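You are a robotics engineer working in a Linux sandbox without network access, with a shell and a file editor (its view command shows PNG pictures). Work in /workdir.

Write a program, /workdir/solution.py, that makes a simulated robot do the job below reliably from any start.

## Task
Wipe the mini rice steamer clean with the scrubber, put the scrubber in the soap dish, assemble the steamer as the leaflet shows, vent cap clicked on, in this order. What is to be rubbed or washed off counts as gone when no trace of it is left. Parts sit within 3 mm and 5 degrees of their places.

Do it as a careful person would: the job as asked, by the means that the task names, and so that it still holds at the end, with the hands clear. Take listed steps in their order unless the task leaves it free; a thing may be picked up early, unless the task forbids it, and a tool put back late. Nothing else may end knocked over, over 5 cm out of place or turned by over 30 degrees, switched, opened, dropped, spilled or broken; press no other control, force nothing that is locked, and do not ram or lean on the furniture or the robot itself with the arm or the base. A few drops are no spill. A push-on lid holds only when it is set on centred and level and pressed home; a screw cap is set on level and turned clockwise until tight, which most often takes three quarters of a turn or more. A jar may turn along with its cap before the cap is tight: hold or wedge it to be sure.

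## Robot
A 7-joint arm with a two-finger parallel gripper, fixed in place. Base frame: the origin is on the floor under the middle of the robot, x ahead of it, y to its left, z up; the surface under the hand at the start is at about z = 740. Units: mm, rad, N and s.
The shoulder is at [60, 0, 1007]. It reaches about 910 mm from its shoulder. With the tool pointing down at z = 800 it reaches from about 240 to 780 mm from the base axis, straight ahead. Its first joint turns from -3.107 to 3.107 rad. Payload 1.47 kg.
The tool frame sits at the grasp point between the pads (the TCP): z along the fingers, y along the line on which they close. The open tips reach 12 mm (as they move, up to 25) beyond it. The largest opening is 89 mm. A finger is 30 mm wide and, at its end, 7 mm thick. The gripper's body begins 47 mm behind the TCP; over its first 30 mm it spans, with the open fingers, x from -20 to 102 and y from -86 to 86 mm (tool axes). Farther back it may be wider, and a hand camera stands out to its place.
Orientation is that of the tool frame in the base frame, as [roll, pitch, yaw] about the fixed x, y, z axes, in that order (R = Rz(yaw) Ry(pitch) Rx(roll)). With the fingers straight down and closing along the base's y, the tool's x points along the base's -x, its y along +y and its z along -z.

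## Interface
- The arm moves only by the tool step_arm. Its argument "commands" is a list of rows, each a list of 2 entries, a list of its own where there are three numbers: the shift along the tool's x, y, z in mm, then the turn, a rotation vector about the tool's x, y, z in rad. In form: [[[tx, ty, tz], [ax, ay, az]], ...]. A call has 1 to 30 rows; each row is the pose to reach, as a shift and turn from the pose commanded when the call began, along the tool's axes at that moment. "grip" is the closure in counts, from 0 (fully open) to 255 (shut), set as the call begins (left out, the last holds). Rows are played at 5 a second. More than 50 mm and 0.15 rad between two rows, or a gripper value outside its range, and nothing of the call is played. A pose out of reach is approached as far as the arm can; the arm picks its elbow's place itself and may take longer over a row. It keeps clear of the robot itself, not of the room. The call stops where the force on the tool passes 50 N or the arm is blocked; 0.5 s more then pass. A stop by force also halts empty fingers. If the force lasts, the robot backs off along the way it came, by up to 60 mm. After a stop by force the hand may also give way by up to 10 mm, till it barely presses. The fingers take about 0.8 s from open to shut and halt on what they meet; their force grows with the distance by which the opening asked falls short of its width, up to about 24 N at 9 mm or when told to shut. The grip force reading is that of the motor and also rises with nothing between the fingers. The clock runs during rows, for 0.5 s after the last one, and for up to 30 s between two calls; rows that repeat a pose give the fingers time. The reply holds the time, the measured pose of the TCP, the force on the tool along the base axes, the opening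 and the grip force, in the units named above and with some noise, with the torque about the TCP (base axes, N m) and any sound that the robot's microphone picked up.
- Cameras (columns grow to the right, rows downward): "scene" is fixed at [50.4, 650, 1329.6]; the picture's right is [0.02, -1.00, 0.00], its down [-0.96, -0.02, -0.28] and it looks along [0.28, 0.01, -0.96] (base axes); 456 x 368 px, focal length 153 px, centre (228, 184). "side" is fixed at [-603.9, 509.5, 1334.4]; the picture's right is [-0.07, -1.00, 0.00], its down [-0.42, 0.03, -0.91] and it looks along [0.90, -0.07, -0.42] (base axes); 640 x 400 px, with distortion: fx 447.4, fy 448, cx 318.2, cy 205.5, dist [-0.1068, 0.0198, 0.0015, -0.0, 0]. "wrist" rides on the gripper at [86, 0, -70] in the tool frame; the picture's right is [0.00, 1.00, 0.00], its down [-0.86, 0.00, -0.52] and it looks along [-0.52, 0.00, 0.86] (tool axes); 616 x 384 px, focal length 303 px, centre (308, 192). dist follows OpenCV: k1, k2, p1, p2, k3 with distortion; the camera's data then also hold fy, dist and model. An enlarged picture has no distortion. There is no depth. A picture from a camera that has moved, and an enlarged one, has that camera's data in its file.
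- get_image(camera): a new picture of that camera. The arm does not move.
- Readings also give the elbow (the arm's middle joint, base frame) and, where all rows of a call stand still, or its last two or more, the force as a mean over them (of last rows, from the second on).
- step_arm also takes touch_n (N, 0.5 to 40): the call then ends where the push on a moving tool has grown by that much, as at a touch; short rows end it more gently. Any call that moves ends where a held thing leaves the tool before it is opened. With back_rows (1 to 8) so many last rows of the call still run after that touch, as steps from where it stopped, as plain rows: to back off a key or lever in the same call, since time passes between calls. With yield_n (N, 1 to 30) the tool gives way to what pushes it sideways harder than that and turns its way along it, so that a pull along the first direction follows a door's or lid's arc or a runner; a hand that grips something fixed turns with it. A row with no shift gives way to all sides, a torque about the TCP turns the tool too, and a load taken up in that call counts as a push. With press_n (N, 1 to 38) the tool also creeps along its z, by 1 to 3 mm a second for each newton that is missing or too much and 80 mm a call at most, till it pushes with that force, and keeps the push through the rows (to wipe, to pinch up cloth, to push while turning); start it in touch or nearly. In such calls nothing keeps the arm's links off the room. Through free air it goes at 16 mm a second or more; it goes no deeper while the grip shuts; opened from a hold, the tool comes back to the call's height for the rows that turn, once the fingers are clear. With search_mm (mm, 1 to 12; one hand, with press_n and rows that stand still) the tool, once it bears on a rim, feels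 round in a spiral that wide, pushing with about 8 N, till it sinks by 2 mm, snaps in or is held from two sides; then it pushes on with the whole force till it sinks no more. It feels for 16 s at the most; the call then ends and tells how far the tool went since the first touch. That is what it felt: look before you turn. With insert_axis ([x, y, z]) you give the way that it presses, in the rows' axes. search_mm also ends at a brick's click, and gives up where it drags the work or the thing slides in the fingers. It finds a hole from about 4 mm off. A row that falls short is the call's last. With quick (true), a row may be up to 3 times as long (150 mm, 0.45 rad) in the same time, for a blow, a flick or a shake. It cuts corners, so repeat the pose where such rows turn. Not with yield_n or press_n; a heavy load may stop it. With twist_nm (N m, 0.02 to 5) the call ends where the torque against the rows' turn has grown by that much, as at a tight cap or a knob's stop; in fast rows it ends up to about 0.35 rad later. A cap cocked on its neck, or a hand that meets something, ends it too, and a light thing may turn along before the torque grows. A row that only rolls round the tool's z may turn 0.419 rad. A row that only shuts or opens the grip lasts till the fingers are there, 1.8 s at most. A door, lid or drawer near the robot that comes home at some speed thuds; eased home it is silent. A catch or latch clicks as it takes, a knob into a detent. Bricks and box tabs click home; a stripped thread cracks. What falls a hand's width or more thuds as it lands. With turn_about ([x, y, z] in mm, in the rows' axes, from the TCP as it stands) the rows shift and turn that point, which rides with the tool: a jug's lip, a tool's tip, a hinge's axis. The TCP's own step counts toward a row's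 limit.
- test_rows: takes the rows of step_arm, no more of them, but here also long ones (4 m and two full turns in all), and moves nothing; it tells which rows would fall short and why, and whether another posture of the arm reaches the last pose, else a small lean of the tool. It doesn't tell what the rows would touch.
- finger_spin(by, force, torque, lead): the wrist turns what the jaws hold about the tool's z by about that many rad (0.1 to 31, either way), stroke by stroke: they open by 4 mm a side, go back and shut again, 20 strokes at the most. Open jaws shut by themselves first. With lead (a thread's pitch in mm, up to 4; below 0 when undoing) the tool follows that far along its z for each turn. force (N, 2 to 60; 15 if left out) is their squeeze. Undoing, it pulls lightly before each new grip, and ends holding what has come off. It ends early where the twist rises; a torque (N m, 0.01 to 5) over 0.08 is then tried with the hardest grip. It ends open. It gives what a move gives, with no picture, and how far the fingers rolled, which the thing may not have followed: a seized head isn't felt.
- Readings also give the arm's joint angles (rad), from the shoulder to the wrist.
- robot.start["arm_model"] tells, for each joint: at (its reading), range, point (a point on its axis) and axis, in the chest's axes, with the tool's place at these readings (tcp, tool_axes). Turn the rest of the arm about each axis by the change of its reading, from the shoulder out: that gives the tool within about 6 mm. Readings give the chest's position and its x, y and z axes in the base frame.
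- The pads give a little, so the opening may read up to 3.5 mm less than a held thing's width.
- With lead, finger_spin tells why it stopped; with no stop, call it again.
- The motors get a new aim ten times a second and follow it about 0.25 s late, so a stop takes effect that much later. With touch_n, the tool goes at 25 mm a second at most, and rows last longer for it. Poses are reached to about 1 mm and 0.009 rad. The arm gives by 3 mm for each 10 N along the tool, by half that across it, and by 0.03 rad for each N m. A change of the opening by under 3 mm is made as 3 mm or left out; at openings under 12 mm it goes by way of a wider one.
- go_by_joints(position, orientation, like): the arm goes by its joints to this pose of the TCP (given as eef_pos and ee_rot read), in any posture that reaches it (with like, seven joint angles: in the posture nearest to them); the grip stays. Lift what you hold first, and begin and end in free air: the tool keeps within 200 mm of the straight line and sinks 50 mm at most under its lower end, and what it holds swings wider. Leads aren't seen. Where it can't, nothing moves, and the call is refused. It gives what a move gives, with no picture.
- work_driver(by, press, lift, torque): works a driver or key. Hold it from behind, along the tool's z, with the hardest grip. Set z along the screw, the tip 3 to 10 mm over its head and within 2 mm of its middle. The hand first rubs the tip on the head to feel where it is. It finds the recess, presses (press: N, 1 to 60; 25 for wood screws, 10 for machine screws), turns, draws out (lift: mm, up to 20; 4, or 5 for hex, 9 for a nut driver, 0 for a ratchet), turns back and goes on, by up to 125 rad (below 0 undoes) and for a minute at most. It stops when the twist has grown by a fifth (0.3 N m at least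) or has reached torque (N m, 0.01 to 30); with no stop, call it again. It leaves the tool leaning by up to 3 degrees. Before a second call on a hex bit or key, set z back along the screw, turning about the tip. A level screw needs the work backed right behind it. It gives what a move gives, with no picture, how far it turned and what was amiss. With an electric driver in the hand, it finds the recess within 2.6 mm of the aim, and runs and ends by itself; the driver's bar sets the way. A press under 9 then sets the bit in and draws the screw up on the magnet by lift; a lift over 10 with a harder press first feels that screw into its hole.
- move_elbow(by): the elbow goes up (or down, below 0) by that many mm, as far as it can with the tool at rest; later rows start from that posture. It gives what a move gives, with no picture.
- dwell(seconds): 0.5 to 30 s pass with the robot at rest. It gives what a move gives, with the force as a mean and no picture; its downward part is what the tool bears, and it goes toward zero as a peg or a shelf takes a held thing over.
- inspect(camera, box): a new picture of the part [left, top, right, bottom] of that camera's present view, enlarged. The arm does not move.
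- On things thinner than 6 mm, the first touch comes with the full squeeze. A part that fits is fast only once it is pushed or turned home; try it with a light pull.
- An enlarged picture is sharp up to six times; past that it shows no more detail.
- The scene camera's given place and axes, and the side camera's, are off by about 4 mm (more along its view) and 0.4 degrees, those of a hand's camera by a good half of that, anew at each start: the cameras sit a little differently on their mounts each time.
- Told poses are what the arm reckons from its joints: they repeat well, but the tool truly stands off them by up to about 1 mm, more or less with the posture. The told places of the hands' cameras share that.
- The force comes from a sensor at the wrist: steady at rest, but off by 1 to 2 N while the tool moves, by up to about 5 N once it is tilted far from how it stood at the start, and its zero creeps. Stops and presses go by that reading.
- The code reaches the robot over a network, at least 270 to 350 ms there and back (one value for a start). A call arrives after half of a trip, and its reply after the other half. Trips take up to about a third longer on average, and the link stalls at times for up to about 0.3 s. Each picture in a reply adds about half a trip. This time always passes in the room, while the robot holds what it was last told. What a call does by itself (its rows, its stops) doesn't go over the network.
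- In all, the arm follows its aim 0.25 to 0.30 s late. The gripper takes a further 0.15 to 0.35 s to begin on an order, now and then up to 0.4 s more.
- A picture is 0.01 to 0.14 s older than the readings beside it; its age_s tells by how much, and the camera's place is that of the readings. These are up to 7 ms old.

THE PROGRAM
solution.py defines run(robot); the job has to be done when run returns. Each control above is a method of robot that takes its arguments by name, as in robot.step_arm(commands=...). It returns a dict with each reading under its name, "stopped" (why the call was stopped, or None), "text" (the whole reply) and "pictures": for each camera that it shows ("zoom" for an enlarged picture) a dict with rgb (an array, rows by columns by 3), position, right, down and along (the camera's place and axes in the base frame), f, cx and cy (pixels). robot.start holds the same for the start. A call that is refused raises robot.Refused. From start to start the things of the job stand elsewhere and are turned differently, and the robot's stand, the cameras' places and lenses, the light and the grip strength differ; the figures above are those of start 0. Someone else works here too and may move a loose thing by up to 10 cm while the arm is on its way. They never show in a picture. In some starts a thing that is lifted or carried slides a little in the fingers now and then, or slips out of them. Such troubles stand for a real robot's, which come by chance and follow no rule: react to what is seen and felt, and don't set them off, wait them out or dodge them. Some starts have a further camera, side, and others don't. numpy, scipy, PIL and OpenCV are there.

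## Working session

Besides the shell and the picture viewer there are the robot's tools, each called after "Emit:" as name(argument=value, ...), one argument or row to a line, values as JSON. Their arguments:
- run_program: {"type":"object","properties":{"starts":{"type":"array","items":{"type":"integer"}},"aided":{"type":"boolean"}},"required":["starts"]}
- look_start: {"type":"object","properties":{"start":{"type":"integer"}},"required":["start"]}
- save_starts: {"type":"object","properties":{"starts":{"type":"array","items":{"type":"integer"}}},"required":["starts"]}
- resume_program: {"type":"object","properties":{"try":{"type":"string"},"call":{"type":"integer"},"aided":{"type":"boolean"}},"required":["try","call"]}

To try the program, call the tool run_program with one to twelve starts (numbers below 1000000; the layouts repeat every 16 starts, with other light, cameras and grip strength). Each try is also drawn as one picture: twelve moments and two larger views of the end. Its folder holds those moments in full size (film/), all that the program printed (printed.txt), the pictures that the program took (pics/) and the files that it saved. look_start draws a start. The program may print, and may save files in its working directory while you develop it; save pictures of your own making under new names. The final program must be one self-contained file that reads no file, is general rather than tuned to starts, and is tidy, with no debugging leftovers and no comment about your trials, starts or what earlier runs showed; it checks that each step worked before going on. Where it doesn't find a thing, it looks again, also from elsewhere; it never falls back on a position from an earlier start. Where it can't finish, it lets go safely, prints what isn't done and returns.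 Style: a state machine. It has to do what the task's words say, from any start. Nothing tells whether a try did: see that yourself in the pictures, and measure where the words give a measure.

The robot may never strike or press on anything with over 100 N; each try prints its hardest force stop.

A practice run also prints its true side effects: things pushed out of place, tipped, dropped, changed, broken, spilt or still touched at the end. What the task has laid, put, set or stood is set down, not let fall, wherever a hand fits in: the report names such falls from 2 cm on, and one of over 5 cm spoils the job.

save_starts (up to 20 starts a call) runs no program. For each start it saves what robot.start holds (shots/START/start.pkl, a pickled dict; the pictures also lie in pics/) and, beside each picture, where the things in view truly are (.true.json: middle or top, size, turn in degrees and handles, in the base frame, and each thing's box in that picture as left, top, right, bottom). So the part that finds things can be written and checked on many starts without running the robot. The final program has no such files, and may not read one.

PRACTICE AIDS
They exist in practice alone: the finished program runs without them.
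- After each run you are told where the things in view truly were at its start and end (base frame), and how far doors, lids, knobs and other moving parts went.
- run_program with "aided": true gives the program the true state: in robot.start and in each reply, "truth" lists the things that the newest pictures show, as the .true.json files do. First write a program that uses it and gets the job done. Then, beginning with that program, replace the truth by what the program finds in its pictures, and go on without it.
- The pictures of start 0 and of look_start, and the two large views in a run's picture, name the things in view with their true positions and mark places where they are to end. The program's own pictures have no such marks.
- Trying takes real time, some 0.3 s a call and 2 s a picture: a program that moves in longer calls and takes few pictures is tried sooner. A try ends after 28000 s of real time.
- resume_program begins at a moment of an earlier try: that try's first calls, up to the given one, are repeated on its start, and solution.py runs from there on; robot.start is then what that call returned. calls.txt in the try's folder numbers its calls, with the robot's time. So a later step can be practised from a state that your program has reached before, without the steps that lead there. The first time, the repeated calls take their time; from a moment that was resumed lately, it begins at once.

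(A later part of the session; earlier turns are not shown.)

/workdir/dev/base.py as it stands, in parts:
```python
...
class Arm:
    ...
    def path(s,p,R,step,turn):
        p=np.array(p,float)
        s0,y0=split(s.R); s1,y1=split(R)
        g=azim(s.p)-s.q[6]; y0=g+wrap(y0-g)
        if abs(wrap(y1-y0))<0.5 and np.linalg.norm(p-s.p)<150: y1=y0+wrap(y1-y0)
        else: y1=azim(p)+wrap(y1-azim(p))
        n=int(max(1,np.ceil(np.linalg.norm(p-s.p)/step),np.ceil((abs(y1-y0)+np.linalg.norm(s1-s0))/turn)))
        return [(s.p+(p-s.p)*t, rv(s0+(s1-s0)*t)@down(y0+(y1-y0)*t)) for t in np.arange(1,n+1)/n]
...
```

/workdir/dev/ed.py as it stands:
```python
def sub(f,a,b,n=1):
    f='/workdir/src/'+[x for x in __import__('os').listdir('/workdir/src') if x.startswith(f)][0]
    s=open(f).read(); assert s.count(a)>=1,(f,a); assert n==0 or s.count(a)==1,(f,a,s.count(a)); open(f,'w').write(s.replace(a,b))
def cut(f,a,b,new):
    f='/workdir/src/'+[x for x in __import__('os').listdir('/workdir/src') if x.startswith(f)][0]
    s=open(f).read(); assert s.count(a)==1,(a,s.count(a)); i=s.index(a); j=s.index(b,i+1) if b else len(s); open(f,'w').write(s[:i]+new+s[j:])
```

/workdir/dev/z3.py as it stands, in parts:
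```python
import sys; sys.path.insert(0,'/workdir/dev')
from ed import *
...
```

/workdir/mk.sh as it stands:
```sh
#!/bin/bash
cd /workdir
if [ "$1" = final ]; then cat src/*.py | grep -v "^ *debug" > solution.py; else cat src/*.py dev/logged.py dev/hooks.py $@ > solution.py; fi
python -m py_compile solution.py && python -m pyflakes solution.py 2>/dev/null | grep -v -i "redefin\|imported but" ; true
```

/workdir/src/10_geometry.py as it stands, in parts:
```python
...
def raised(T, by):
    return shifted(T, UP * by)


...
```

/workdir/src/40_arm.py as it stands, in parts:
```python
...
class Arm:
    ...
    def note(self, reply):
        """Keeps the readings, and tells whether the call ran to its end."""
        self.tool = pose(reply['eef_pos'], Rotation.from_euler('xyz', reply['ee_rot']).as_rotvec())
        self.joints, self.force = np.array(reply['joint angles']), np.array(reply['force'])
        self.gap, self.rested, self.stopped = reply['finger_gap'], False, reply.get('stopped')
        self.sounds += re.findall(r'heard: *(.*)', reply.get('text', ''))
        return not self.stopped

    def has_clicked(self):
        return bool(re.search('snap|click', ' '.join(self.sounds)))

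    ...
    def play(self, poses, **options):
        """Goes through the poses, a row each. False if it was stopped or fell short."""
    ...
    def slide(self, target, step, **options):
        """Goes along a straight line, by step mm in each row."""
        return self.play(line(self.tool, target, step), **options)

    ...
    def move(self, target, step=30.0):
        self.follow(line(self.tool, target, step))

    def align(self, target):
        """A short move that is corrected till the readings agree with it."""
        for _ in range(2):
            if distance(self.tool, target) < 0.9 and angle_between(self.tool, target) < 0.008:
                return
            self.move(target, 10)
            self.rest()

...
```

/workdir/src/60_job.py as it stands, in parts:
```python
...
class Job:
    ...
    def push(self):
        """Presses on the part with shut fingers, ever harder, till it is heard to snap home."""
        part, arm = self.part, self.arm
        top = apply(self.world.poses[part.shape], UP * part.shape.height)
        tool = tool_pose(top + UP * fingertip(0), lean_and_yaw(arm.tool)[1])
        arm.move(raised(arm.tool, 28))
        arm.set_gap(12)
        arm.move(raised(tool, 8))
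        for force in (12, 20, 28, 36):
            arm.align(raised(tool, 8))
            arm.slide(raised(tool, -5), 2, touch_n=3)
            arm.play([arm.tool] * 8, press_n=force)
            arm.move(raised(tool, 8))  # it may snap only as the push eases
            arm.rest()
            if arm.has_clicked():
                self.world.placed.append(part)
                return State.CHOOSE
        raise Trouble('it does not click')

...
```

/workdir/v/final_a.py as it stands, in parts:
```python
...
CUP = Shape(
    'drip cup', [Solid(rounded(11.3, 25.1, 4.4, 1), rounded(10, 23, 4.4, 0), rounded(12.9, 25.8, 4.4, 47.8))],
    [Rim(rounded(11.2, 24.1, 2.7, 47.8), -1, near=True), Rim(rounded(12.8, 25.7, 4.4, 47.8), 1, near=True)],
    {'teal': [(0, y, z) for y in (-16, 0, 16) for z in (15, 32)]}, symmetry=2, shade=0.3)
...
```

Emit:
resume_program(
  try="034_start44",
  call=279,
  aided=true,
)

```text
start 44: the program ran to its end; ended at 588 s after 43 calls; force stops 0; side effects: none; picture: runs/035_start44/film.png
truly, at the start (base frame, mm): scrubber middle [348.0, 628.0, 809.0], turned 134.0 degrees; mini rice steamer middle [431.0, 450.0, 812.0], turned -43.0 degrees; wand dish top [275.0, 352.0, 744.0], turned -41.0 degrees; mini steamer pot middle [149.0, 499.0, 787.0], turned 134.0 degrees; steam basket middle [599.0, 60.0, 761.0], turned 141.0 degrees; sealing ring middle [639.0, 260.0, 752.0], turned 141.0 degrees; mini steamer lid middle [203.0, 687.0, 776.0], turned 72.0 degrees; steam valve middle [74.0, 623.0, 754.0], turned 134.0 degrees; drip cup middle [342.0, 249.0, 764.0], turned -97.0 degrees; paddle holder middle [20.0, 565.0, 771.0], turned 29.0 degrees; mini rice paddle middle [748.0, 173.0, 750.0], turned 90.0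 degrees; vent cap middle [533.0, 169.0, 757.0], turned 141.0 degrees
truly, at the end (base frame, mm): scrubber middle [275.0, 352.0, 809.0], turned -177.0 degrees; mini rice steamer middle [431.0, 450.0, 812.0], turned -43.0 degrees; wand dish top [275.0, 352.0, 744.0], turned -41.0 degrees; mini steamer pot middle [428.0, 452.0, 829.0], turned 63.0 degrees; steam basket middle [429.0, 452.0, 858.0], turned -172.0 degrees; sealing ring middle [429.0, 452.0, 870.0], turned 174.0 degrees; mini steamer lid middle [434.0, 456.0, 903.0], turned -42.0 degrees; steam valve middle [458.0, 483.0, 911.0], turned 92.0 degrees; drip cup middle [507.0, 379.0, 824.0], turned 137.0 degrees; paddle holder middle [20.0, 565.0, 771.0], turned 29.0 degrees; mini rice paddle middle [748.0, 173.0, 750.0], turned 90.0 degrees; vent cap middle [458.0, 482.0, 915.0], turned -169.0 degrees; soap dish middle [275.0, 352.0, 747.0], turned -41.0 degrees; dish tray middle [618.0, 171.0, 746.0], turned -39.0 degrees; leaflet middle [727.0, 624.0, 873.0], turned -62.0 degrees; dish tray middle [178.0, 605.0, 746.0], turned -46.0 degrees
```

```bash
cd /workdir && head -16 runs/035_start44/log.txt | cut -c1-120,200-420; grep heard runs/035_start44/log.txt | cut -c1-200; ./mk.sh
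```

```text
== push vent cap call 279
  280 520s step_arm {'commands': 1} [458.3, 482.8, 962.0] F [-0.4, -0.1, -0.1] M [0.0, -0.07, -0.01] gap 50.0 gf 0.0   
  281 523s step_arm {'commands': 4, 'grip': 221} [458.2, 482.7, 961.6] F [-0.3, -0.2, -0.6] M [0.02, -0.06, 0.0] gap 12.
  282 524s step_arm {'commands': 1} [457.0, 481.9, 963.1] F [-0.6, -0.1, -0.5] M [0.0, -0.1, -0.01] gap 12.0 gf 0.1   
  283 525s step_arm {'commands': 1} [458.4, 481.8, 960.9] F [-0.3, -0.4, -0.4] M [0.04, -0.06, -0.01] gap 12.0 gf 0.1   
  284 526s dwell {'seconds': 0.5} [458.2, 481.9, 961.2] F [-0.6, -0.3, -0.4] M [0.03, -0.11, -0.01] gap 12.0 gf 0.1   
  285 527s step_arm {'commands': 1} [457.0, 481.7, 962.4] F [-0.5, -0.2, -0.4] M [0.03, -0.09, -0.01] gap 12.0 gf 0.0   
  286 528s dwell {'seconds': 0.5} [457.1, 481.7, 962.5] F [-0.3, -0.1, -0.4] M [0.01, -0.07, 0.0] gap 12.0 gf 0.1   
  287 531s step_arm {'commands': 7, 'touch_n': 3} [457.4, 482.0, 954.6] F [-0.7, -0.3, 0.5] M [0.02, -0.09, 0.0] gap 12.he force on the tool changed by as much as was asked; the commanded pose now lies on the row's line, as far along as the tool got
  288 533s step_arm {'commands': 8, 'press_n': 12} [457.3, 482.1, 953.4] F [-3.5, -3.7, 11.5] M [-0.16, 0.04, 0.0] gap 1
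  289 534s step_arm {'commands': 1} [457.9, 481.3, 953.3] F [-1.0, 0.5, 0.3] M [-0.02, -0.14, 0.0] gap 11.6 gf 0.0   
  290 535s step_arm {'commands': 1} [458.0, 482.1, 962.2] F [-0.6, -0.1, -0.3] M [0.01, -0.13, -0.01] gap 12.0 gf 0.0   
  291 537s dwell {'seconds': 0.5} [458.1, 482.0, 962.2] F [-0.4, 0.0, -0.5] M [-0.01, -0.07, 0.0] gap 12.0 gf 0.2   
== choose vent cap call 291
== pick drip cup call 291
  292 540s step_arm {'commands': 4, 'grip': 50} [457.9, 482.0, 962.3] F [-0.5, 0.0, -0.4] M [0.0, -0.09, -0.01] gap 71.5
  288 533s step_arm {'commands': 8, 'press_n': 12} [457.3, 482.1, 953.4] F [-3.5, -3.7, 11.5] M [-0.16, 0.04, 0.0] gap 12.0 gf 0.1   heard: snap
```

```bash
cd /workdir && grep "^  28[89] \|^  290 " runs/035_start44/log.txt; grep "^  28[4-9] " runs/034_start44/log.txt; grep -A2 "press_n': 12" runs/025_start4[1-3]/log.txt | cut -c1-200; grep -A2 "press_n': 6" runs/025_start41/log.txt | tail -4 | cut -c1-200; grep -o "extra=.*" dev/logged.py
```

```text
  288 533s step_arm {'commands': 8, 'press_n': 12} [457.3, 482.1, 953.4] F [-3.5, -3.7, 11.5] M [-0.16, 0.04, 0.0] gap 12.0 gf 0.1   heard: snap
  289 534s step_arm {'commands': 1} [457.9, 481.3, 953.3] F [-1.0, 0.5, 0.3] M [-0.02, -0.14, 0.0] gap 11.6 gf 0.0   
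  290 535s step_arm {'commands': 1} [458.0, 482.1, 962.2] F [-0.6, -0.1, -0.3] M [0.01, -0.13, -0.01] gap 12.0 gf 0.0   
  284 530s step_arm {'commands': 8, 'press_n': 12} [457.9, 482.7, 953.2] F [-2.1, -0.9, 10.4] M [-0.15, 0.04, -0.01] gap 12.0 gf 0.2   
  285 532s step_arm {'commands': 8, 'press_n': 20} [458.2, 482.9, 953.1] F [-4.6, -4.3, 20.1] M [-0.37, 0.24, -0.01] gap 12.0 gf 0.3   
  286 535s step_arm {'commands': 8, 'press_n': 28} [458.3, 483.2, 953.1] F [-5.6, -6.8, 27.4] M [-0.48, 0.29, 0.0] gap 12.0 gf 0.7   
  287 538s step_arm {'commands': 8, 'press_n': 36} [459.1, 483.8, 953.0] F [-6.8, -7.8, 35.8] M [-0.59, 0.43, -0.01] gap 12.5 gf 1.2   
  288 539s dwell {'seconds': 0.5} [459.1, 483.8, 953.0] F [-6.9, -7.5, 35.8] M [-0.62, 0.42, -0.01] gap 12.5 gf 1.0   
  289 542s step_arm {'commands': 4, 'grip': 112} [460.2, 484.6, 952.6] F [-0.5, 0.0, -0.5] M [-0.01, -0.09, 0.0] gap 50.0 gf 0.1   heard: snap
runs/025_start41/log.txt:  300 564s step_arm {'commands': 8, 'press_n': 12} [437.4, 462.8, 952.8] F [-2.5, -3.1, 13.0] M [-0.23, 0.22, 0.01] gap 12.1 gf 0.2   heard: snap
runs/025_start41/log.txt-  301 565s step_arm {'commands': 1} [437.5, 462.1, 954.9] F [0.1, -0.3, 0.0] M [0.03, 0.02, 0.01] gap 12.1 gf 0.1   
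runs/025_start41/log.txt-  302 566s step_arm {'commands': 1} [438.1, 462.1, 963.9] F [0.3, 0.3, -0.2] M [-0.05, 0.06, 0.01] gap 12.1 gf 0.0   
--
runs/025_start42/log.txt:  322 572s step_arm {'commands': 8, 'press_n': 12} [308.9, 480.8, 953.7] F [-0.4, -2.3, 11.7] M [-0.17, 0.06, 0.0] gap 12.1 gf 0.0   heard: snap
runs/025_start42/log.txt-  323 573s step_arm {'commands': 1} [307.9, 479.8, 955.3] F [0.4, -0.4, 0.0] M [0.05, 0.05, -0.01] gap 12.1 gf 0.0   
runs/025_start42/log.txt-  324 574s step_arm {'commands': 1} [307.9, 480.4, 964.6] F [0.3, -0.1, -0.1] M [0.05, 0.01, 0.0] gap 12.1 gf 0.1   
--
runs/025_start43/log.txt:  292 553s step_arm {'commands': 8, 'press_n': 12} [367.5, 484.2, 954.5] F [-2.1, -3.1, 11.9] M [-0.06, 0.14, 0.0] gap 11.5 gf 0.1   heard: snap
runs/025_start43/log.txt-  293 554s step_arm {'commands': 1} [368.3, 482.4, 956.8] F [0.0, -0.5, 0.3] M [0.06, -0.01, -0.01] gap 11.5 gf 0.1   
runs/025_start43/log.txt-  294 556s step_arm {'commands': 1} [367.8, 483.7, 965.8] F [0.1, -0.4, 0.3] M [0.06, 0.01, 0.0] gap 11.5 gf 0.0   
  82 205s step_arm {'commands': 30, 'press_n': 6} [439.2, 439.5, 908.1] F [-1.7, 1.2, 6.1] M [0.06, 0.02, 0.03] gap 24.2 gf 28.1   
  83 212s step_arm {'commands': 30, 'press_n': 6} [444.8, 438.1, 908.0] F [-0.7, -1.5, 7.3] M [-0.15, -0.02, 0.0] gap 24.2 gf 27.6   
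  84 213s step_arm {'commands': 3} [443.2, 438.0, 928.3] F [0.0, 0.3, -0.4] M [-0.04, 0.0, 0.0] gap 24.2 gf 27.5   
== wipe scrubber call 84
extra=[l for l in r['text'].split('\n') if l.split(':')[0] not in ('time','eef_pos','ee_rot','force','torque','finger_gap','grip_force','joint angles','elbow','mean force',"joints allow a turn about the tool's z of",'chest position','chest axes') and l.strip()]
```

```bash
cd /workdir && cat > dev/z4.py <<'EOF'
import sys; sys.path.insert(0,'/workdir/dev')
from ed import *
cut('60','''        arm.move(raised(tool, 8))
        for force in''','''            if arm.has_clicked():
                self.world''','''        for force in (12, 20, 28, 36):
            arm.move(raised(tool, 8))
            arm.align(raised(tool, 8))
            arm.slide(raised(tool, -5), 2, touch_n=3)
            arm.play([arm.tool] * 8, press_n=force)
            arm.move(raised(tool, 30))  # it may snap only as the push eases
''')
EOF
python dev/z4.py; cat > dev/r1.py <<'EOF'
RESUME='/workdir/runs/034_start44/st/279.pkl'
PATCH=lambda J: J.arm.note(J.robot.start)
_hc=Arm.has_clicked
Arm.has_clicked=lambda s: _hc(s) and sys._getframe(1).f_code.co_name=='pick'
STOP_AFTER=lambda J,name: name=='check' and J.part.shape is CUP
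EOF
./mk.sh dev/r1.py
```

```text
(no output)
```

Emit:
resume_program(
  try="034_start44",
  call=279,
  aided=true,
)

```text
start 44: the program ran to its end; ended at 633 s after 69 calls; force stops 0; side effects: none; picture: runs/036_start44/film.png
truly, at the start (base frame, mm): scrubber middle [348.0, 628.0, 809.0], turned 134.0 degrees; mini rice steamer middle [431.0, 450.0, 812.0], turned -43.0 degrees; wand dish top [275.0, 352.0, 744.0], turned -41.0 degrees; mini steamer pot middle [149.0, 499.0, 787.0], turned 134.0 degrees; steam basket middle [599.0, 60.0, 761.0], turned 141.0 degrees; sealing ring middle [639.0, 260.0, 752.0], turned 141.0 degrees; mini steamer lid middle [203.0, 687.0, 776.0], turned 72.0 degrees; steam valve middle [74.0, 623.0, 754.0], turned 134.0 degrees; drip cup middle [342.0, 249.0, 764.0], turned -97.0 degrees; paddle holder middle [20.0, 565.0, 771.0], turned 29.0 degrees; mini rice paddle middle [748.0, 173.0, 750.0], turned 90.0 degrees; vent cap middle [533.0, 169.0, 757.0], turned 141.0 degrees
truly, at the end (base frame, mm): scrubber middle [275.0, 352.0, 809.0], turned -177.0 degrees; mini rice steamer middle [431.0, 451.0, 812.0], turned -43.0 degrees; wand dish top [275.0, 352.0, 744.0], turned -41.0 degrees; sealing ring middle [429.0, 452.0, 870.0], turned 174.0 degrees; mini steamer lid middle [434.0, 457.0, 903.0], turned -42.0 degrees; drip cup middle [509.0, 379.0, 824.0], turned 137.0 degrees; paddle holder middle [20.0, 565.0, 771.0], turned 29.0 degrees; mini rice paddle middle [748.0, 173.0, 750.0], turned 90.0 degrees; vent cap middle [458.0, 483.0, 915.0], turned -169.0 degrees; soap dish middle [275.0, 352.0, 747.0], turned -41.0 degrees; dish tray middle [618.0, 171.0, 746.0], turned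 -39.0 degrees; leaflet middle [727.0, 624.0, 873.0], turned -62.0 degrees; dish tray middle [178.0, 605.0, 746.0], turned -46.0 degrees
push (vent cap): it does not click
```

```bash
cd /workdir && awk '/== place drip/{exit} 1' runs/036_start44/log.txt | grep -v "dwell\|inspect" | sed 's/M \[[^]]*\] //; s/q \[[^]]*\]//' | cut -c1-170 | head -52
```

```text
== push vent cap call 279
  280 520s step_arm {'commands': 1} [458.3, 482.8, 962.0] F [-0.4, -0.1, -0.1] gap 50.0 gf 0.0   
  281 523s step_arm {'commands': 4, 'grip': 221} [458.2, 482.7, 961.6] F [-0.3, -0.2, -0.6] gap 12.0 gf 0.0   
  282 524s step_arm {'commands': 1} [457.0, 481.9, 963.1] F [-0.6, -0.1, -0.5] gap 12.0 gf 0.1   
  283 525s step_arm {'commands': 1} [458.4, 481.8, 960.9] F [-0.3, -0.4, -0.4] gap 12.0 gf 0.1   
  285 527s step_arm {'commands': 1} [457.0, 481.7, 962.4] F [-0.5, -0.2, -0.4] gap 12.0 gf 0.0   
  287 531s step_arm {'commands': 7, 'touch_n': 3} [457.4, 481.9, 954.6] F [-0.9, -0.3, 0.2] gap 12.0 gf 0.1  STOP stopped in row 7: the force on the tool changed by as mu
  288 533s step_arm {'commands': 8, 'press_n': 12} [457.4, 482.1, 953.4] F [-3.5, -3.9, 11.5] gap 12.0 gf 0.1   heard: snap
  289 534s step_arm {'commands': 2} [457.8, 481.5, 974.1] F [-0.1, 0.0, 0.0] gap 12.0 gf 0.1   
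  290 536s step_arm {'commands': 1} [457.8, 481.6, 985.3] F [-0.4, 0.1, -0.6] gap 12.0 gf 0.0   
  291 537s step_arm {'commands': 1} [457.1, 481.7, 962.3] F [-0.4, -0.1, -0.6] gap 12.0 gf 0.2   
  292 539s step_arm {'commands': 7, 'touch_n': 3} [457.8, 481.9, 953.2] F [-0.5, -0.3, 0.2] gap 12.0 gf 0.0  STOP stopped in row 7: the force on the tool changed by as mu
  293 542s step_arm {'commands': 8, 'press_n': 20} [458.6, 482.4, 953.3] F [-5.2, -5.9, 20.5] gap 12.0 gf 0.1   
  294 543s step_arm {'commands': 2} [456.5, 481.4, 968.6] F [-0.5, -0.2, -0.1] gap 12.0 gf 0.0   
  295 544s step_arm {'commands': 1} [457.8, 482.2, 983.8] F [-0.7, 0.3, 0.2] gap 12.0 gf 0.0   
  296 545s step_arm {'commands': 1} [457.5, 481.6, 962.0] F [-0.7, 0.0, -0.5] gap 12.0 gf 0.1   
  297 548s step_arm {'commands': 7, 'touch_n': 3} [457.8, 481.6, 953.5] F [-0.8, -0.3, 0.3] gap 12.0 gf 0.0  STOP stopped in row 7: the force on the tool changed by as mu
  298 550s step_arm {'commands': 8, 'press_n': 28} [458.6, 482.7, 953.4] F [-6.5, -7.3, 29.0] gap 12.0 gf 0.8   
  299 551s step_arm {'commands': 2} [456.5, 480.6, 961.4] F [-0.9, 0.2, -0.6] gap 12.0 gf 0.1   
  300 553s step_arm {'commands': 2} [458.4, 481.9, 984.2] F [-0.7, -0.2, -0.5] gap 12.0 gf 0.0   
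  301 554s step_arm {'commands': 1} [457.6, 481.6, 962.4] F [-0.9, -0.1, -0.8] gap 12.0 gf 0.0   
  302 556s step_arm {'commands': 7, 'touch_n': 3} [457.8, 481.8, 953.4] F [-0.6, -0.2, 0.2] gap 12.0 gf 0.8  STOP stopped in row 7: the force on the tool changed by as mu
  303 558s step_arm {'commands': 8, 'press_n': 36} [458.8, 483.3, 953.7] F [-6.4, -8.4, 35.3] gap 12.5 gf 0.6   
  304 560s step_arm {'commands': 2} [456.1, 480.2, 953.9] F [-0.5, 0.1, -0.5] gap 12.0 gf 0.0   
  305 561s step_arm {'commands': 2} [457.5, 482.1, 984.9] F [-0.5, 0.1, -0.5] gap 12.0 gf 0.0   
!! Trouble('it does not click')
>> push (vent cap): it does not click
== recover vent cap call 305
  307 565s step_arm {'commands': 4, 'grip': 112} [457.6, 482.1, 984.8] F [-0.6, -0.1, -0.5] gap 50.0 gf 0.0   
  308 566s step_arm {'commands': 2} [454.1, 479.2, 992.4] F [-0.6, 0.0, -0.4] gap 50.0 gf 0.1   
== choose vent cap call 308
== pick vent cap call 308
  309 569s step_arm {'commands': 4, 'grip': 89} [454.3, 479.3, 992.7] F [-0.5, -0.1, -0.4] gap 58.0 gf 0.1   
  310 570s step_arm {'commands': 3} [455.1, 477.9, 1035.2] F [-0.4, 0.3, -0.9] gap 58.0 gf 0.0   
  311 572s step_arm {'commands': 1} [457.1, 481.7, 1035.7] F [-0.6, 0.2, -0.3] gap 58.0 gf 0.1   
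FIT 001_pick_cap 0.99 n270 [457.9 482.5 915.5] y48.1 t0.1 d [ 0.3  0.7 -0.5] [ 0. -0. -0.] T [458.0, 483.0, 915.0] y-169.0 t0 z[901.0, 928.0]
  314 575s step_arm {'commands': 3} [457.6, 482.6, 962.2] F [-0.4, -0.1, -0.4] gap 58.0 gf 0.0   
FIT 002_pick_cap 0.99 n256 [457.6 482.3 914.9] y48.1 t0.1 d [-0.3 -0.2 -0.5] [ 0. -0.  0.] T [458.0, 483.0, 915.0] y-169.0 t0 z[901.0, 928.0]
FIT 003_pick_cap 0.99 n520 [457.7 482.4 915. ] y48.1 t0.1 d [0.1 0.1 0.1] [ 0. -0.  0.] T [458.0, 483.0, 915.0] y-169.0 t0 z[901.0, 928.0]
  317 580s step_arm {'commands': 7, 'touch_n': 5} [457.7, 482.5, 934.6] F [-0.4, -0.2, -0.2] gap 58.0 gf 0.1   
  318 582s step_arm {'commands': 4, 'grip': 255} [457.6, 482.5, 934.7] F [-0.4, -0.1, -0.4] gap 37.9 gf 27.7   
  319 584s step_arm {'commands': 4, 'grip': 89} [457.6, 482.5, 934.7] F [-0.6, 0.0, -0.4] gap 58.0 gf 0.0   
== choose vent cap call 319
== pick drip cup call 319
  320 586s step_arm {'commands': 4, 'grip': 50} [457.6, 482.5, 934.7] F [-0.5, -0.1, -0.3] gap 72.0 gf 0.2   
  321 588s step_arm {'commands': 4} [454.1, 478.1, 987.7] F [-0.4, 0.2, -0.1] gap 72.0 gf 0.0   
  322 591s step_arm {'commands': 8} [341.6, 248.6, 986.5] F [-0.5, 0.0, 0.0] gap 72.0 gf 0.0   
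  323 593s step_arm {'commands': 5} [342.7, 248.9, 892.2] F [-0.5, -0.1, -0.3] gap 72.0 gf 0.1   
FIT 004_pick_cup 0.86 n223 [341.6 248.9 764.7] y82.8 t0.0 d [-0.4 -0.4 -0.5] [ 0.   0.  -0.5] T [342.0, 249.0, 764.0] y-97.0 t0 z[740.0, 788.0]
  326 596s step_arm {'commands': 3} [342.2, 249.2, 818.0] F [-0.2, -0.2, -0.5] gap 72.0 gf 0.1   
FIT 005_pick_cup 0.84 n224 [342.  248.6 764. ] y82.7 t0.0 d [ 0.3 -0.3 -0.8] [ 0.   0.  -0.1] T [342.0, 249.0, 764.0] y-97.0 t0 z[740.0, 788.0]
FIT 006_pick_cup 0.85 n447 [341.8 248.6 764. ] y82.7 t0.0 d [-0.2 -0.   0. ] [ 0.   0.  -0.1] T [342.0, 249.0, 764.0] y-97.0 t0 z[740.0, 788.0]
```

```bash
cd /workdir && ./mk.sh
```

```text
(no output)
```

Emit:
run_program(
  starts=[57,58,59,60,61,62,63,64,65,66,67,68],
  aided=true,
)

```text
start 57: the program ran to its end; ended at 823 s after 438 calls; force stops 0; side effects: none; picture: runs/037_start57/film.png
truly, at the start (base frame, mm): scrubber middle [348.0, 634.0, 809.0], turned 133.0 degrees; mini rice steamer middle [411.0, 431.0, 812.0], turned -45.0 degrees; wand dish top [299.0, 317.0, 744.0], turned -43.0 degrees; mini steamer pot middle [145.0, 509.0, 787.0], turned 133.0 degrees; steam basket middle [571.0, 67.0, 761.0], turned 133.0 degrees; sealing ring middle [651.0, 249.0, 752.0], turned 133.0 degrees; mini steamer lid middle [204.0, 695.0, 776.0], turned 71.0 degrees; steam valve middle [74.0, 634.0, 754.0], turned 133.0 degrees; drip cup middle [442.0, 176.0, 768.0], turned 131.0 degrees; paddle holder middle [19.0, 578.0, 771.0], turned 28.0 degrees; mini rice paddle middle [734.0, 158.0, 750.0], turned 81.0 degrees; vent cap middle [521.0, 185.0, 757.0], turned 133.0 degrees
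truly, at the end (base frame, mm): scrubber middle [298.0, 317.0, 809.0], turned -166.0 degrees; mini rice steamer middle [411.0, 431.0, 812.0], turned -45.0 degrees; wand dish top [299.0, 317.0, 744.0], turned -43.0 degrees; mini steamer pot middle [408.0, 433.0, 829.0], turned 60.0 degrees; steam basket middle [409.0, 433.0, 858.0], turned 164.0 degrees; sealing ring middle [408.0, 432.0, 870.0], turned 164.0 degrees; mini steamer lid middle [414.0, 437.0, 903.0], turned -44.0 degrees; steam valve middle [439.0, 462.0, 911.0], turned 91.0 degrees; drip cup middle [485.0, 358.0, 824.0], turned 135.0 degrees; paddle holder middle [332.0, 508.0, 823.0], turned -45.0 degrees; mini rice paddle middle [330.0, 511.0, 880.0], turned -45.0 degrees; vent cap middle [438.0, 462.0, 915.0], turned 178.0 degrees; dish tray middle [177.0, 614.0, 746.0], turned -47.0 degrees; soap dish middle [299.0, 317.0, 747.0], turned -43.0 degrees; leaflet middle [720.0, 587.0, 873.0], turned -38.0 degrees
The steamer is clean and assembled.

start 58: the program ran to its end; ended at 881 s after 448 calls; force stops 0; side effects: none; picture: runs/037_start58/film.png
truly, at the start (base frame, mm): scrubber middle [276.0, 641.0, 809.0], turned 135.0 degrees; mini rice steamer middle [339.0, 454.0, 812.0], turned 44.0 degrees; wand dish top [227.0, 297.0, 744.0], turned 121.0 degrees; mini steamer pot middle [78.0, 509.0, 787.0], turned 135.0 degrees; steam basket middle [510.0, 72.0, 761.0], turned 135.0 degrees; sealing ring middle [571.0, 268.0, 752.0], turned 135.0 degrees; mini steamer lid middle [130.0, 697.0, 776.0], turned 73.0 degrees; steam valve middle [2.0, 631.0, 754.0], turned 135.0 degrees; drip cup middle [391.0, 288.0, 764.0], turned 135.0 degrees; paddle holder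 middle [-51.0, 573.0, 771.0], turned 30.0 degrees; mini rice paddle middle [670.0, 169.0, 750.0], turned 84.0 degrees; vent cap middle [456.0, 188.0, 757.0], turned 135.0 degrees; soap dish middle [227.0, 297.0, 747.0], turned 121.0 degrees
truly, at the end (base frame, mm): scrubber middle [227.0, 297.0, 809.0], turned -164.0 degrees; mini rice steamer middle [339.0, 454.0, 812.0], turned 44.0 degrees; wand dish top [227.0, 297.0, 744.0], turned 121.0 degrees; mini steamer pot middle [335.0, 452.0, 829.0], turned 75.0 degrees; steam basket middle [335.0, 453.0, 858.0], turned 180.0 degrees; sealing ring middle [337.0, 451.0, 870.0], turned 164.0 degrees; mini steamer lid middle [333.0, 457.0, 903.0], turned 44.0 degrees; steam valve middle [309.0, 482.0, 911.0], turned 105.0 degrees; drip cup middle [415.0, 527.0, 824.0], turned -135.0 degrees; paddle holder middle [260.0, 377.0, 823.0], turned 44.0 degrees; mini rice paddle middle [257.0, 373.0, 880.0], turned 45.0 degrees; vent cap middle [308.0, 482.0, 915.0], turned 171.0 degrees; soap dish middle [227.0, 297.0, 747.0], turned 121.0 degrees; dish tray middle [106.0, 615.0, 746.0], turned -45.0 degrees; dish tray middle [540.0, 181.0, 746.0], turned -45.0 degrees
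place (scrubber): it has slid too far
The steamer is clean and assembled.

start 59: the program ran to its end; ended at 855 s after 427 calls; force stops 0; side effects: none; picture: runs/037_start59/film.png
truly, at the start (base frame, mm): scrubber middle [276.0, 641.0, 809.0], turned 135.0 degrees; mini rice steamer middle [341.0, 451.0, 812.0], turned -43.0 degrees; wand dish top [197.0, 342.0, 744.0], turned 125.0 degrees; mini steamer pot middle [78.0, 509.0, 787.0], turned 135.0 degrees; steam basket middle [508.0, 49.0, 761.0], turned -116.0 degrees; sealing ring middle [566.0, 271.0, 752.0], turned 135.0 degrees; mini steamer lid middle [130.0, 697.0, 776.0], turned 73.0 degrees; steam valve middle [2.0, 631.0, 754.0], turned 135.0 degrees; drip cup middle [298.0, 226.0, 764.0], turned -142.0 degrees; paddle holder middle [-51.0, 573.0, 771.0], turned 30.0 degrees; mini rice paddle middle [666.0, 172.0, 750.0], turned 84.0 degrees; vent cap middle [382.0, 128.0, 757.0], turned 40.0 degrees; dish tray middle [536.0, 183.0, 746.0], turned -45.0 degrees
truly, at the end (base frame, mm): scrubber middle [197.0, 342.0, 809.0], turned -174.0 degrees; mini rice steamer middle [341.0, 451.0, 812.0], turned -43.0 degrees; wand dish top [197.0, 342.0, 744.0], turned 125.0 degrees; mini steamer pot middle [337.0, 454.0, 829.0], turned 47.0 degrees; steam basket middle [337.0, 454.0, 858.0], turned -53.0 degrees; sealing ring middle [339.0, 452.0, 870.0], turned 167.0 degrees; mini steamer lid middle [343.0, 456.0, 903.0], turned -43.0 degrees; steam valve middle [367.0, 482.0, 911.0], turned 108.0 degrees; drip cup middle [417.0, 378.0, 824.0], turned 137.0 degrees; paddle holder middle [261.0, 525.0, 823.0], turned -44.0 degrees; mini rice paddle middle [258.0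, 528.0, 880.0], turned -44.0 degrees; vent cap middle [366.0, 481.0, 915.0], turned 87.0 degrees; dish tray middle [106.0, 615.0, 746.0], turned -45.0 degrees; soap dish middle [197.0, 342.0, 747.0], turned 125.0 degrees; leaflet middle [537.0, 712.0, 873.0], turned -42.0 degrees
The steamer is clean and assembled.

start 60: the program ran to its end; ended at 776 s after 419 calls; force stops 0; side effects: none; picture: runs/037_start60/film.png
truly, at the start (base frame, mm): scrubber middle [348.0, 628.0, 809.0], turned 134.0 degrees; mini rice steamer middle [431.0, 450.0, 812.0], turned -43.0 degrees; wand dish top [275.0, 352.0, 744.0], turned -41.0 degrees; mini steamer pot middle [149.0, 499.0, 787.0], turned 134.0 degrees; steam basket middle [599.0, 60.0, 761.0], turned 141.0 degrees; sealing ring middle [639.0, 260.0, 752.0], turned 141.0 degrees; mini steamer lid middle [203.0, 687.0, 776.0], turned 72.0 degrees; steam valve middle [74.0, 623.0, 754.0], turned 134.0 degrees; drip cup middle [342.0, 249.0, 764.0], turned -97.0 degrees; paddle holder middle [20.0, 565.0, 771.0], turned 29.0 degrees; mini rice paddle middle [748.0, 173.0, 750.0], turned 90.0 degrees; vent cap middle [533.0, 169.0, 757.0], turned 141.0 degrees; dish tray middle [618.0, 171.0, 746.0], turned -39.0 degrees; soap dish middle [275.0, 352.0, 747.0], turned -41.0 degrees
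truly, at the end (base frame, mm): scrubber middle [275.0, 352.0, 809.0], turned -177.0 degrees; mini rice steamer middle [431.0, 450.0, 812.0], turned -43.0 degrees; wand dish top [275.0, 352.0, 744.0], turned -41.0 degrees; mini steamer pot middle [428.0, 452.0, 829.0], turned 62.0 degrees; steam basket middle [428.0, 452.0, 858.0], turned -172.0 degrees; sealing ring middle [428.0, 452.0, 870.0], turned 174.0 degrees; mini steamer lid middle [433.0, 456.0, 903.0], turned -43.0 degrees; steam valve middle [458.0, 482.0, 911.0], turned 91.0 degrees; drip cup middle [507.0, 380.0, 824.0], turned 137.0 degrees; paddle holder middle [350.0, 525.0, 823.0], turned -43.0 degrees; mini rice paddle middle [347.0, 528.0, 880.0], turned -43.0 degrees; vent cap middle [457.0, 482.0, 915.0], turned -172.0 degrees; dish tray middle [178.0, 605.0, 746.0], turned -46.0 degrees; soap dish middle [275.0, 352.0, 747.0], turned -41.0 degrees; leaflet middle [727.0, 624.0, 873.0], turned -62.0 degrees
The steamer is clean and assembled.

start 61: the program ran to its end; ended at 927 s after 491 calls; force stops 0; side effects: none; picture: runs/037_start61/film.png
truly, at the start (base frame, mm): scrubber middle [382.0, 535.0, 809.0], turned 135.0 degrees; mini rice steamer middle [463.0, 339.0, 812.0], turned -55.0 degrees; wand dish top [316.0, 214.0, 744.0], turned 156.0 degrees; mini steamer pot middle [184.0, 403.0, 787.0], turned 135.0 degrees; steam basket middle [635.0, -48.0, 761.0], turned 137.0 degrees; sealing ring middle [688.0, 149.0, 752.0], turned 137.0 degrees; mini steamer lid middle [236.0, 591.0, 776.0], turned 73.0 degrees; steam valve middle [108.0, 525.0, 754.0], turned 135.0 degrees; drip cup middle [435.0, 108.0, 764.0], turned -100.0 degrees; paddle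 holder middle [55.0, 467.0, 771.0], turned 30.0 degrees; mini rice paddle middle [791.0, 54.0, 750.0], turned 86.0 degrees; vent cap middle [516.0, 12.0, 757.0], turned -50.0 degrees; dish tray middle [212.0, 509.0, 746.0], turned -45.0 degrees; soap dish middle [316.0, 214.0, 747.0], turned 156.0 degrees
truly, at the end (base frame, mm): scrubber middle [317.0, 214.0, 809.0], turned -99.0 degrees; mini rice steamer middle [463.0, 340.0, 812.0], turned -55.0 degrees; wand dish top [316.0, 214.0, 744.0], turned 156.0 degrees; mini steamer pot middle [461.0, 341.0, 829.0], turned 50.0 degrees; steam basket middle [460.0, 341.0, 858.0], turned 170.0 degrees; sealing ring middle [460.0, 342.0, 870.0], turned -140.0 degrees; mini steamer lid middle [466.0, 345.0, 903.0], turned -54.0 degrees; steam valve middle [495.0, 365.0, 911.0], turned 81.0 degrees; drip cup middle [523.0, 254.0, 824.0], turned 125.0 degrees; paddle holder middle [398.0, 428.0, 823.0], turned -54.0 degrees; mini rice paddle middle [396.0, 430.0, 880.0], turned -55.0 degrees; vent cap middle [495.0, 365.0, 915.0], turned 1.0 degrees; dish tray middle [212.0, 509.0, 746.0], turned -45.0 degrees; soap dish middle [316.0, 214.0, 747.0], turned 156.0 degrees; leaflet middle [740.0, 596.0, 873.0], turned -54.0 degrees
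check (scrubber): it does not sit right
place (sealing ring): stopped in row 5: the held thing left the tool; the commanded pose is now the measured one
The steamer is clean and assembled.

start 62: the program ran to its end; ended at 868 s after 436 calls; force stops 0; side effects: none; picture: runs/037_start62/film.png
truly, at the start (base frame, mm): scrubber middle [331.0, 682.0, 809.0], turned 131.0 degrees; mini rice steamer middle [388.0, 474.0, 812.0], turned -45.0 degrees; wand dish top [242.0, 351.0, 744.0], turned -121.0 degrees; mini steamer pot middle [124.0, 565.0, 787.0], turned 131.0 degrees; steam basket middle [546.0, 97.0, 761.0], turned 135.0 degrees; sealing ring middle [606.0, 293.0, 752.0], turned 135.0 degrees; mini steamer lid middle [190.0, 749.0, 776.0], turned 69.0 degrees; steam valve middle [58.0, 693.0, 754.0], turned 131.0 degrees; drip cup middle [332.0, 263.0, 764.0], turned 86.0 degrees; paddle holder middle [0.0, 639.0, 771.0], turned 26.0 degrees; mini rice paddle middle [706.0, 195.0, 750.0], turned 84.0 degrees; vent cap middle [491.0, 212.0, 757.0], turned 135.0 degrees; soap dish middle [242.0, 351.0, 747.0], turned -121.0 degrees
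truly, at the end (base frame, mm): scrubber middle [241.0, 351.0, 809.0], turned -170.0 degrees; mini rice steamer middle [388.0, 474.0, 812.0], turned -45.0 degrees; wand dish top [242.0, 351.0, 744.0], turned -121.0 degrees; mini steamer pot middle [385.0, 476.0, 829.0], turned 42.0 degrees; steam basket middle [384.0, 477.0, 858.0], turned -179.0 degrees; sealing ring middle [387.0, 476.0, 870.0], turned 165.0 degrees; mini steamer lid middle [391.0, 479.0, 903.0], turned -45.0 degrees; steam valve middle [416.0, 504.0, 911.0], turned 106.0 degrees; drip cup middle [462.0, 400.0, 824.0], turned -45.0 degrees; paddle holder middle [311.0, 551.0, 823.0], turned -45.0 degrees; mini rice paddle middle [307.0, 555.0, 880.0], turned -45.0 degrees; vent cap middle [415.0, 504.0, 915.0], turned 166.0 degrees; dish tray middle [160.0, 669.0, 746.0], turned -49.0 degrees; soap dish middle [242.0, 351.0, 747.0], turned -121.0 degrees; leaflet middle [569.0, 746.0, 873.0], turned -49.0 degrees
The steamer is clean and assembled.

start 63: the program ran to its end; ended at 807 s after 414 calls; force stops 0; side effects: none; picture: runs/037_start63/film.png
truly, at the start (base frame, mm): scrubber middle [382.0, 535.0, 809.0], turned 135.0 degrees; mini rice steamer middle [461.0, 350.0, 812.0], turned -43.0 degrees; wand dish top [360.0, 183.0, 744.0], turned -17.0 degrees; mini steamer pot middle [184.0, 403.0, 787.0], turned 135.0 degrees; steam basket middle [622.0, -11.0, 761.0], turned 128.0 degrees; sealing ring middle [707.0, 175.0, 752.0], turned 128.0 degrees; mini steamer lid middle [236.0, 591.0, 776.0], turned 73.0 degrees; steam valve middle [108.0, 525.0, 754.0], turned 135.0 degrees; drip cup middle [522.0, 91.0, 768.0], turned 49.0 degrees; paddle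 holder middle [55.0, 467.0, 771.0], turned 30.0 degrees; mini rice paddle middle [793.0, 65.0, 750.0], turned 76.0 degrees; vent cap middle [582.0, 110.0, 757.0], turned 128.0 degrees; dish tray middle [212.0, 509.0, 746.0], turned -45.0 degrees
truly, at the end (base frame, mm): scrubber middle [360.0, 183.0, 809.0], turned 13.0 degrees; mini rice steamer middle [461.0, 350.0, 812.0], turned -43.0 degrees; wand dish top [360.0, 183.0, 744.0], turned -17.0 degrees; mini steamer pot middle [458.0, 351.0, 829.0], turned 62.0 degrees; steam basket middle [458.0, 351.0, 858.0], turned 175.0 degrees; sealing ring middle [458.0, 351.0, 870.0], turned 144.0 degrees; mini steamer lid middle [464.0, 356.0, 903.0], turned -44.0 degrees; steam valve middle [489.0, 381.0, 911.0], turned 76.0 degrees; drip cup middle [537.0, 278.0, 824.0], turned -43.0 degrees; paddle holder middle [381.0, 425.0, 823.0], turned -44.0 degrees; mini rice paddle middle [378.0, 428.0, 880.0], turned -44.0 degrees; vent cap middle [489.0, 382.0, 916.0], turned 144.0 degrees; dish tray middle [212.0, 509.0, 746.0], turned -45.0 degrees; soap dish middle [360.0, 183.0, 747.0], turned -17.0 degrees; leaflet middle [723.0, 590.0, 873.0], turned -35.0 degrees
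The steamer is clean and assembled.

start 64: the program ran to its end; ended at 776 s after 415 calls; force stops 0; side effects: none; picture: runs/037_start64/film.png
truly, at the start (base frame, mm): scrubber middle [350.0, 709.0, 809.0], turned 135.0 degrees; mini rice steamer middle [396.0, 485.0, 812.0], turned -40.0 degrees; wand dish top [257.0, 344.0, 744.0], turned -133.0 degrees; mini steamer pot middle [151.0, 579.0, 787.0], turned 135.0 degrees; steam basket middle [561.0, 122.0, 761.0], turned 134.0 degrees; sealing ring middle [619.0, 320.0, 752.0], turned -46.0 degrees; mini steamer lid middle [205.0, 767.0, 776.0], turned 73.0 degrees; steam valve middle [76.0, 702.0, 754.0], turned 135.0 degrees; drip cup middle [332.0, 267.0, 764.0], turned -31.0 degrees; paddle holder middle [23.0, 644.0, 771.0], turned 30.0 degrees; mini rice paddle middle [722.0, 217.0, 750.0], turned 84.0 degrees; vent cap middle [508.0, 238.0, 757.0], turned 134.0 degrees; soap dish middle [257.0, 344.0, 747.0], turned -133.0 degrees
truly, at the end (base frame, mm): scrubber middle [257.0, 345.0, 809.0], turned -174.0 degrees; mini rice steamer middle [396.0, 485.0, 812.0], turned -40.0 degrees; wand dish top [257.0, 344.0, 744.0], turned -133.0 degrees; mini steamer pot middle [393.0, 486.0, 829.0], turned 66.0 degrees; steam basket middle [394.0, 487.0, 858.0], turned 166.0 degrees; sealing ring middle [393.0, 487.0, 870.0], turned -10.0 degrees; mini steamer lid middle [398.0, 492.0, 903.0], turned -39.0 degrees; steam valve middle [421.0, 520.0, 911.0], turned 96.0 degrees; drip cup middle [476.0, 418.0, 824.0], turned -40.0 degrees; paddle holder middle [311.0, 555.0, 823.0], turned -40.0 degrees; mini rice paddle middle [307.0, 558.0, 880.0], turned -38.0 degrees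; vent cap middle [420.0, 520.0, 915.0], turned 171.0 degrees; dish tray middle [180.0, 685.0, 746.0], turned -45.0 degrees; soap dish middle [257.0, 344.0, 747.0], turned -133.0 degrees; leaflet middle [684.0, 663.0, 873.0], turned -33.0 degrees
The steamer is clean and assembled.

start 65: the program ran to its end; ended at 921 s after 465 calls; force stops 0; side effects: none; picture: runs/037_start65/film.png
truly, at the start (base frame, mm): scrubber middle [549.0, 252.0, 809.0], turned 85.0 degrees; mini rice steamer middle [470.0, 65.0, 812.0], turned -90.0 degrees; wand dish top [277.0, 95.0, 744.0], turned 52.0 degrees; mini steamer pot middle [322.0, 321.0, 787.0], turned 85.0 degrees; steam basket middle [330.0, -294.0, 761.0], turned 90.0 degrees; sealing ring middle [511.0, -198.0, 752.0], turned 90.0 degrees; mini steamer lid middle [500.0, 401.0, 776.0], turned 23.0 degrees; steam valve middle [368.0, 457.0, 754.0], turned 85.0 degrees; drip cup middle [286.0, -38.0, 764.0], turned -147.0 degrees; paddle holder middle [289.0, 461.0, 771.0], turned -20.0 degrees; mini rice paddle middle [511.0, -338.0, 750.0], turned 39.0 degrees; vent cap middle [373.0, -174.0, 757.0], turned 90.0 degrees
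truly, at the end (base frame, mm): scrubber middle [278.0, 95.0, 809.0], turned 126.0 degrees; mini rice steamer middle [470.0, 65.0, 812.0], turned -90.0 degrees; wand dish top [277.0, 95.0, 744.0], turned 52.0 degrees; mini steamer pot middle [469.0, 67.0, 829.0], turned -20.0 degrees; steam basket middle [469.0, 68.0, 858.0], turned 151.0 degrees; sealing ring middle [470.0, 67.0, 870.0], turned 120.0 degrees; mini steamer lid middle [476.0, 68.0, 903.0], turned -91.0 degrees; steam valve middle [511.0, 68.0, 911.0], turned 66.0 degrees; drip cup middle [467.0, -41.0, 824.0], turned -91.0 degrees; paddle holder middle [469.0, 175.0, 823.0], turned -90.0 degrees; mini rice paddle middle [469.0, 179.0, 880.0], turned -90.0 degrees; vent cap middle [511.0, 67.0, 915.0], turned 135.0 degrees; dish tray middle [422.0, 367.0, 746.0], turned -95.0 degrees; soap dish middle [277.0, 95.0, 747.0], turned 52.0 degrees; leaflet middle [773.0, 1.0, 873.0], turned -83.0 degrees
pick (paddle holder): the paddle holder is no longer where it was
pick (paddle): stopped in row 7: the held thing left the tool; the commanded pose is now the measured one
The steamer is clean and assembled.

start 66: the program ran to its end; ended at 819 s after 415 calls; force stops 0; side effects: none; picture: runs/037_start66/film.png
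truly, at the start (base frame, mm): scrubber middle [598.0, 208.0, 809.0], turned 90.0 degrees; mini rice steamer middle [522.0, 12.0, 812.0], turned -97.0 degrees; wand dish top [335.0, 10.0, 744.0], turned -90.0 degrees; mini steamer pot middle [365.0, 255.0, 787.0], turned 90.0 degrees; steam basket middle [374.0, -355.0, 761.0], turned 90.0 degrees; sealing ring middle [555.0, -260.0, 752.0], turned 90.0 degrees; mini steamer lid middle [535.0, 351.0, 776.0], turned 28.0 degrees; steam valve middle [398.0, 395.0, 754.0], turned 90.0 degrees; drip cup middle [328.0, -125.0, 764.0], turned 18.0 degrees; paddle holder middle [319.0, 392.0, 771.0], turned -15.0 degrees; mini rice paddle middle [554.0, -400.0, 750.0], turned 39.0 degrees; vent cap middle [417.0, -235.0, 757.0], turned 90.0 degrees; dish tray middle [472.0, -300.0, 746.0], turned -90.0 degrees
truly, at the end (base frame, mm): scrubber middle [335.0, 10.0, 809.0], turned -44.0 degrees; mini rice steamer middle [522.0, 12.0, 812.0], turned -97.0 degrees; wand dish top [335.0, 10.0, 744.0], turned -90.0 degrees; mini steamer pot middle [521.0, 15.0, 829.0], turned -7.0 degrees; steam basket middle [522.0, 15.0, 858.0], turned 143.0 degrees; sealing ring middle [521.0, 15.0, 870.0], turned 98.0 degrees; mini steamer lid middle [528.0, 14.0, 903.0], turned -97.0 degrees; steam valve middle [563.0, 10.0, 911.0], turned 53.0 degrees; drip cup middle [507.0, -92.0, 824.0], turned -97.0 degrees; paddle holder middle [535.0, 121.0, 823.0], turned -96.0 degrees; mini rice paddle middle [536.0, 126.0, 880.0], turned -97.0 degrees; vent cap middle [562.0, 9.0, 915.0], turned 127.0 degrees; dish tray middle [460.0, 310.0, 746.0], turned -90.0 degrees; leaflet middle [838.0, 123.0, 873.0], turned -75.0 degrees; soap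 dish middle [335.0, 10.0, 747.0], turned -90.0 degrees
pick (valve): it stands askew
The steamer is clean and assembled.

start 67: the program ran to its end; ended at 805 s after 422 calls; force stops 0; side effects: none; picture: runs/037_start67/film.png
truly, at the start (base frame, mm): scrubber middle [369.0, 650.0, 809.0], turned 137.0 degrees; mini rice steamer middle [424.0, 438.0, 812.0], turned -45.0 degrees; wand dish top [304.0, 305.0, 744.0], turned 162.0 degrees; mini steamer pot middle [176.0, 511.0, 787.0], turned 137.0 degrees; steam basket middle [580.0, 64.0, 761.0], turned 133.0 degrees; sealing ring middle [649.0, 257.0, 752.0], turned 133.0 degrees; mini steamer lid middle [221.0, 701.0, 776.0], turned 75.0 degrees; steam valve middle [96.0, 630.0, 754.0], turned 137.0 degrees; drip cup middle [400.0, 228.0, 764.0], turned -140.0 degrees; paddle holder middle [45.0, 570.0, 771.0], turned 32.0 degrees; mini rice paddle middle [743.0, 153.0, 750.0], turned 81.0 degrees; vent cap middle [481.0, 131.0, 757.0], turned -14.0 degrees
truly, at the end (base frame, mm): scrubber middle [304.0, 305.0, 809.0], turned -150.0 degrees; mini rice steamer middle [424.0, 438.0, 812.0], turned -45.0 degrees; wand dish top [305.0, 305.0, 744.0], turned 162.0 degrees; mini steamer pot middle [420.0, 441.0, 829.0], turned 60.0 degrees; steam basket middle [422.0, 442.0, 858.0], turned 177.0 degrees; sealing ring middle [422.0, 440.0, 870.0], turned 176.0 degrees; mini steamer lid middle [426.0, 444.0, 903.0], turned -45.0 degrees; steam valve middle [451.0, 468.0, 911.0], turned 89.0 degrees; drip cup middle [497.0, 365.0, 824.0], turned 135.0 degrees; paddle holder middle [346.0, 515.0, 823.0], turned -45.0 degrees; mini rice paddle middle [345.0, 518.0, 880.0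], turned -45.0 degrees; vent cap middle [451.0, 468.0, 915.0], turned 31.0 degrees; dish tray middle [200.0, 618.0, 746.0], turned -43.0 degrees; soap dish middle [305.0, 305.0, 747.0], turned 162.0 degrees; leaflet middle [677.0, 740.0, 873.0], turned -43.0 degrees
The steamer is clean and assembled.

start 68: the program ran to its end; ended at 818 s after 417 calls; force stops 0; side effects: none; picture: runs/037_start68/film.png
truly, at the start (base frame, mm): scrubber middle [338.0, 627.0, 809.0], turned 131.0 degrees; mini rice steamer middle [419.0, 446.0, 812.0], turned -46.0 degrees; wand dish top [342.0, 274.0, 744.0], turned 156.0 degrees; mini steamer pot middle [131.0, 510.0, 787.0], turned 131.0 degrees; steam basket middle [571.0, 83.0, 761.0], turned 135.0 degrees; sealing ring middle [631.0, 278.0, 752.0], turned 135.0 degrees; mini steamer lid middle [196.0, 694.0, 776.0], turned 69.0 degrees; steam valve middle [64.0, 638.0, 754.0], turned 131.0 degrees; drip cup middle [448.0, 158.0, 768.0], turned 35.0 degrees; paddle holder middle [7.0, 583.0, 771.0], turned 26.0 degrees; mini rice paddle middle [730.0, 179.0, 750.0], turned 83.0 degrees; vent cap middle [516.0, 198.0, 757.0], turned 135.0 degrees; soap dish middle [342.0, 274.0, 747.0], turned 156.0 degrees
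truly, at the end (base frame, mm): scrubber middle [342.0, 274.0, 809.0], turned 48.0 degrees; mini rice steamer middle [419.0, 446.0, 812.0], turned -46.0 degrees; wand dish top [342.0, 274.0, 744.0], turned 156.0 degrees; mini steamer pot middle [416.0, 449.0, 829.0], turned 42.0 degrees; steam basket middle [417.0, 448.0, 858.0], turned 164.0 degrees; sealing ring middle [417.0, 448.0, 870.0], turned 178.0 degrees; mini steamer lid middle [422.0, 452.0, 903.0], turned -46.0 degrees; steam valve middle [448.0, 476.0, 911.0], turned 104.0 degrees; drip cup middle [491.0, 369.0, 824.0], turned -46.0 degrees; paddle holder middle [343.0, 525.0, 823.0], turned -46.0 degrees; mini rice paddle middle [340.0, 529.0, 880.0], turned -46.0 degrees; vent cap middle [447.0, 476.0, 915.0], turned 168.0 degrees; dish tray middle [167.0, 614.0, 746.0], turned -49.0 degrees; soap dish middle [342.0, 274.0, 747.0], turned 156.0 degrees
The steamer is clean and assembled.
```

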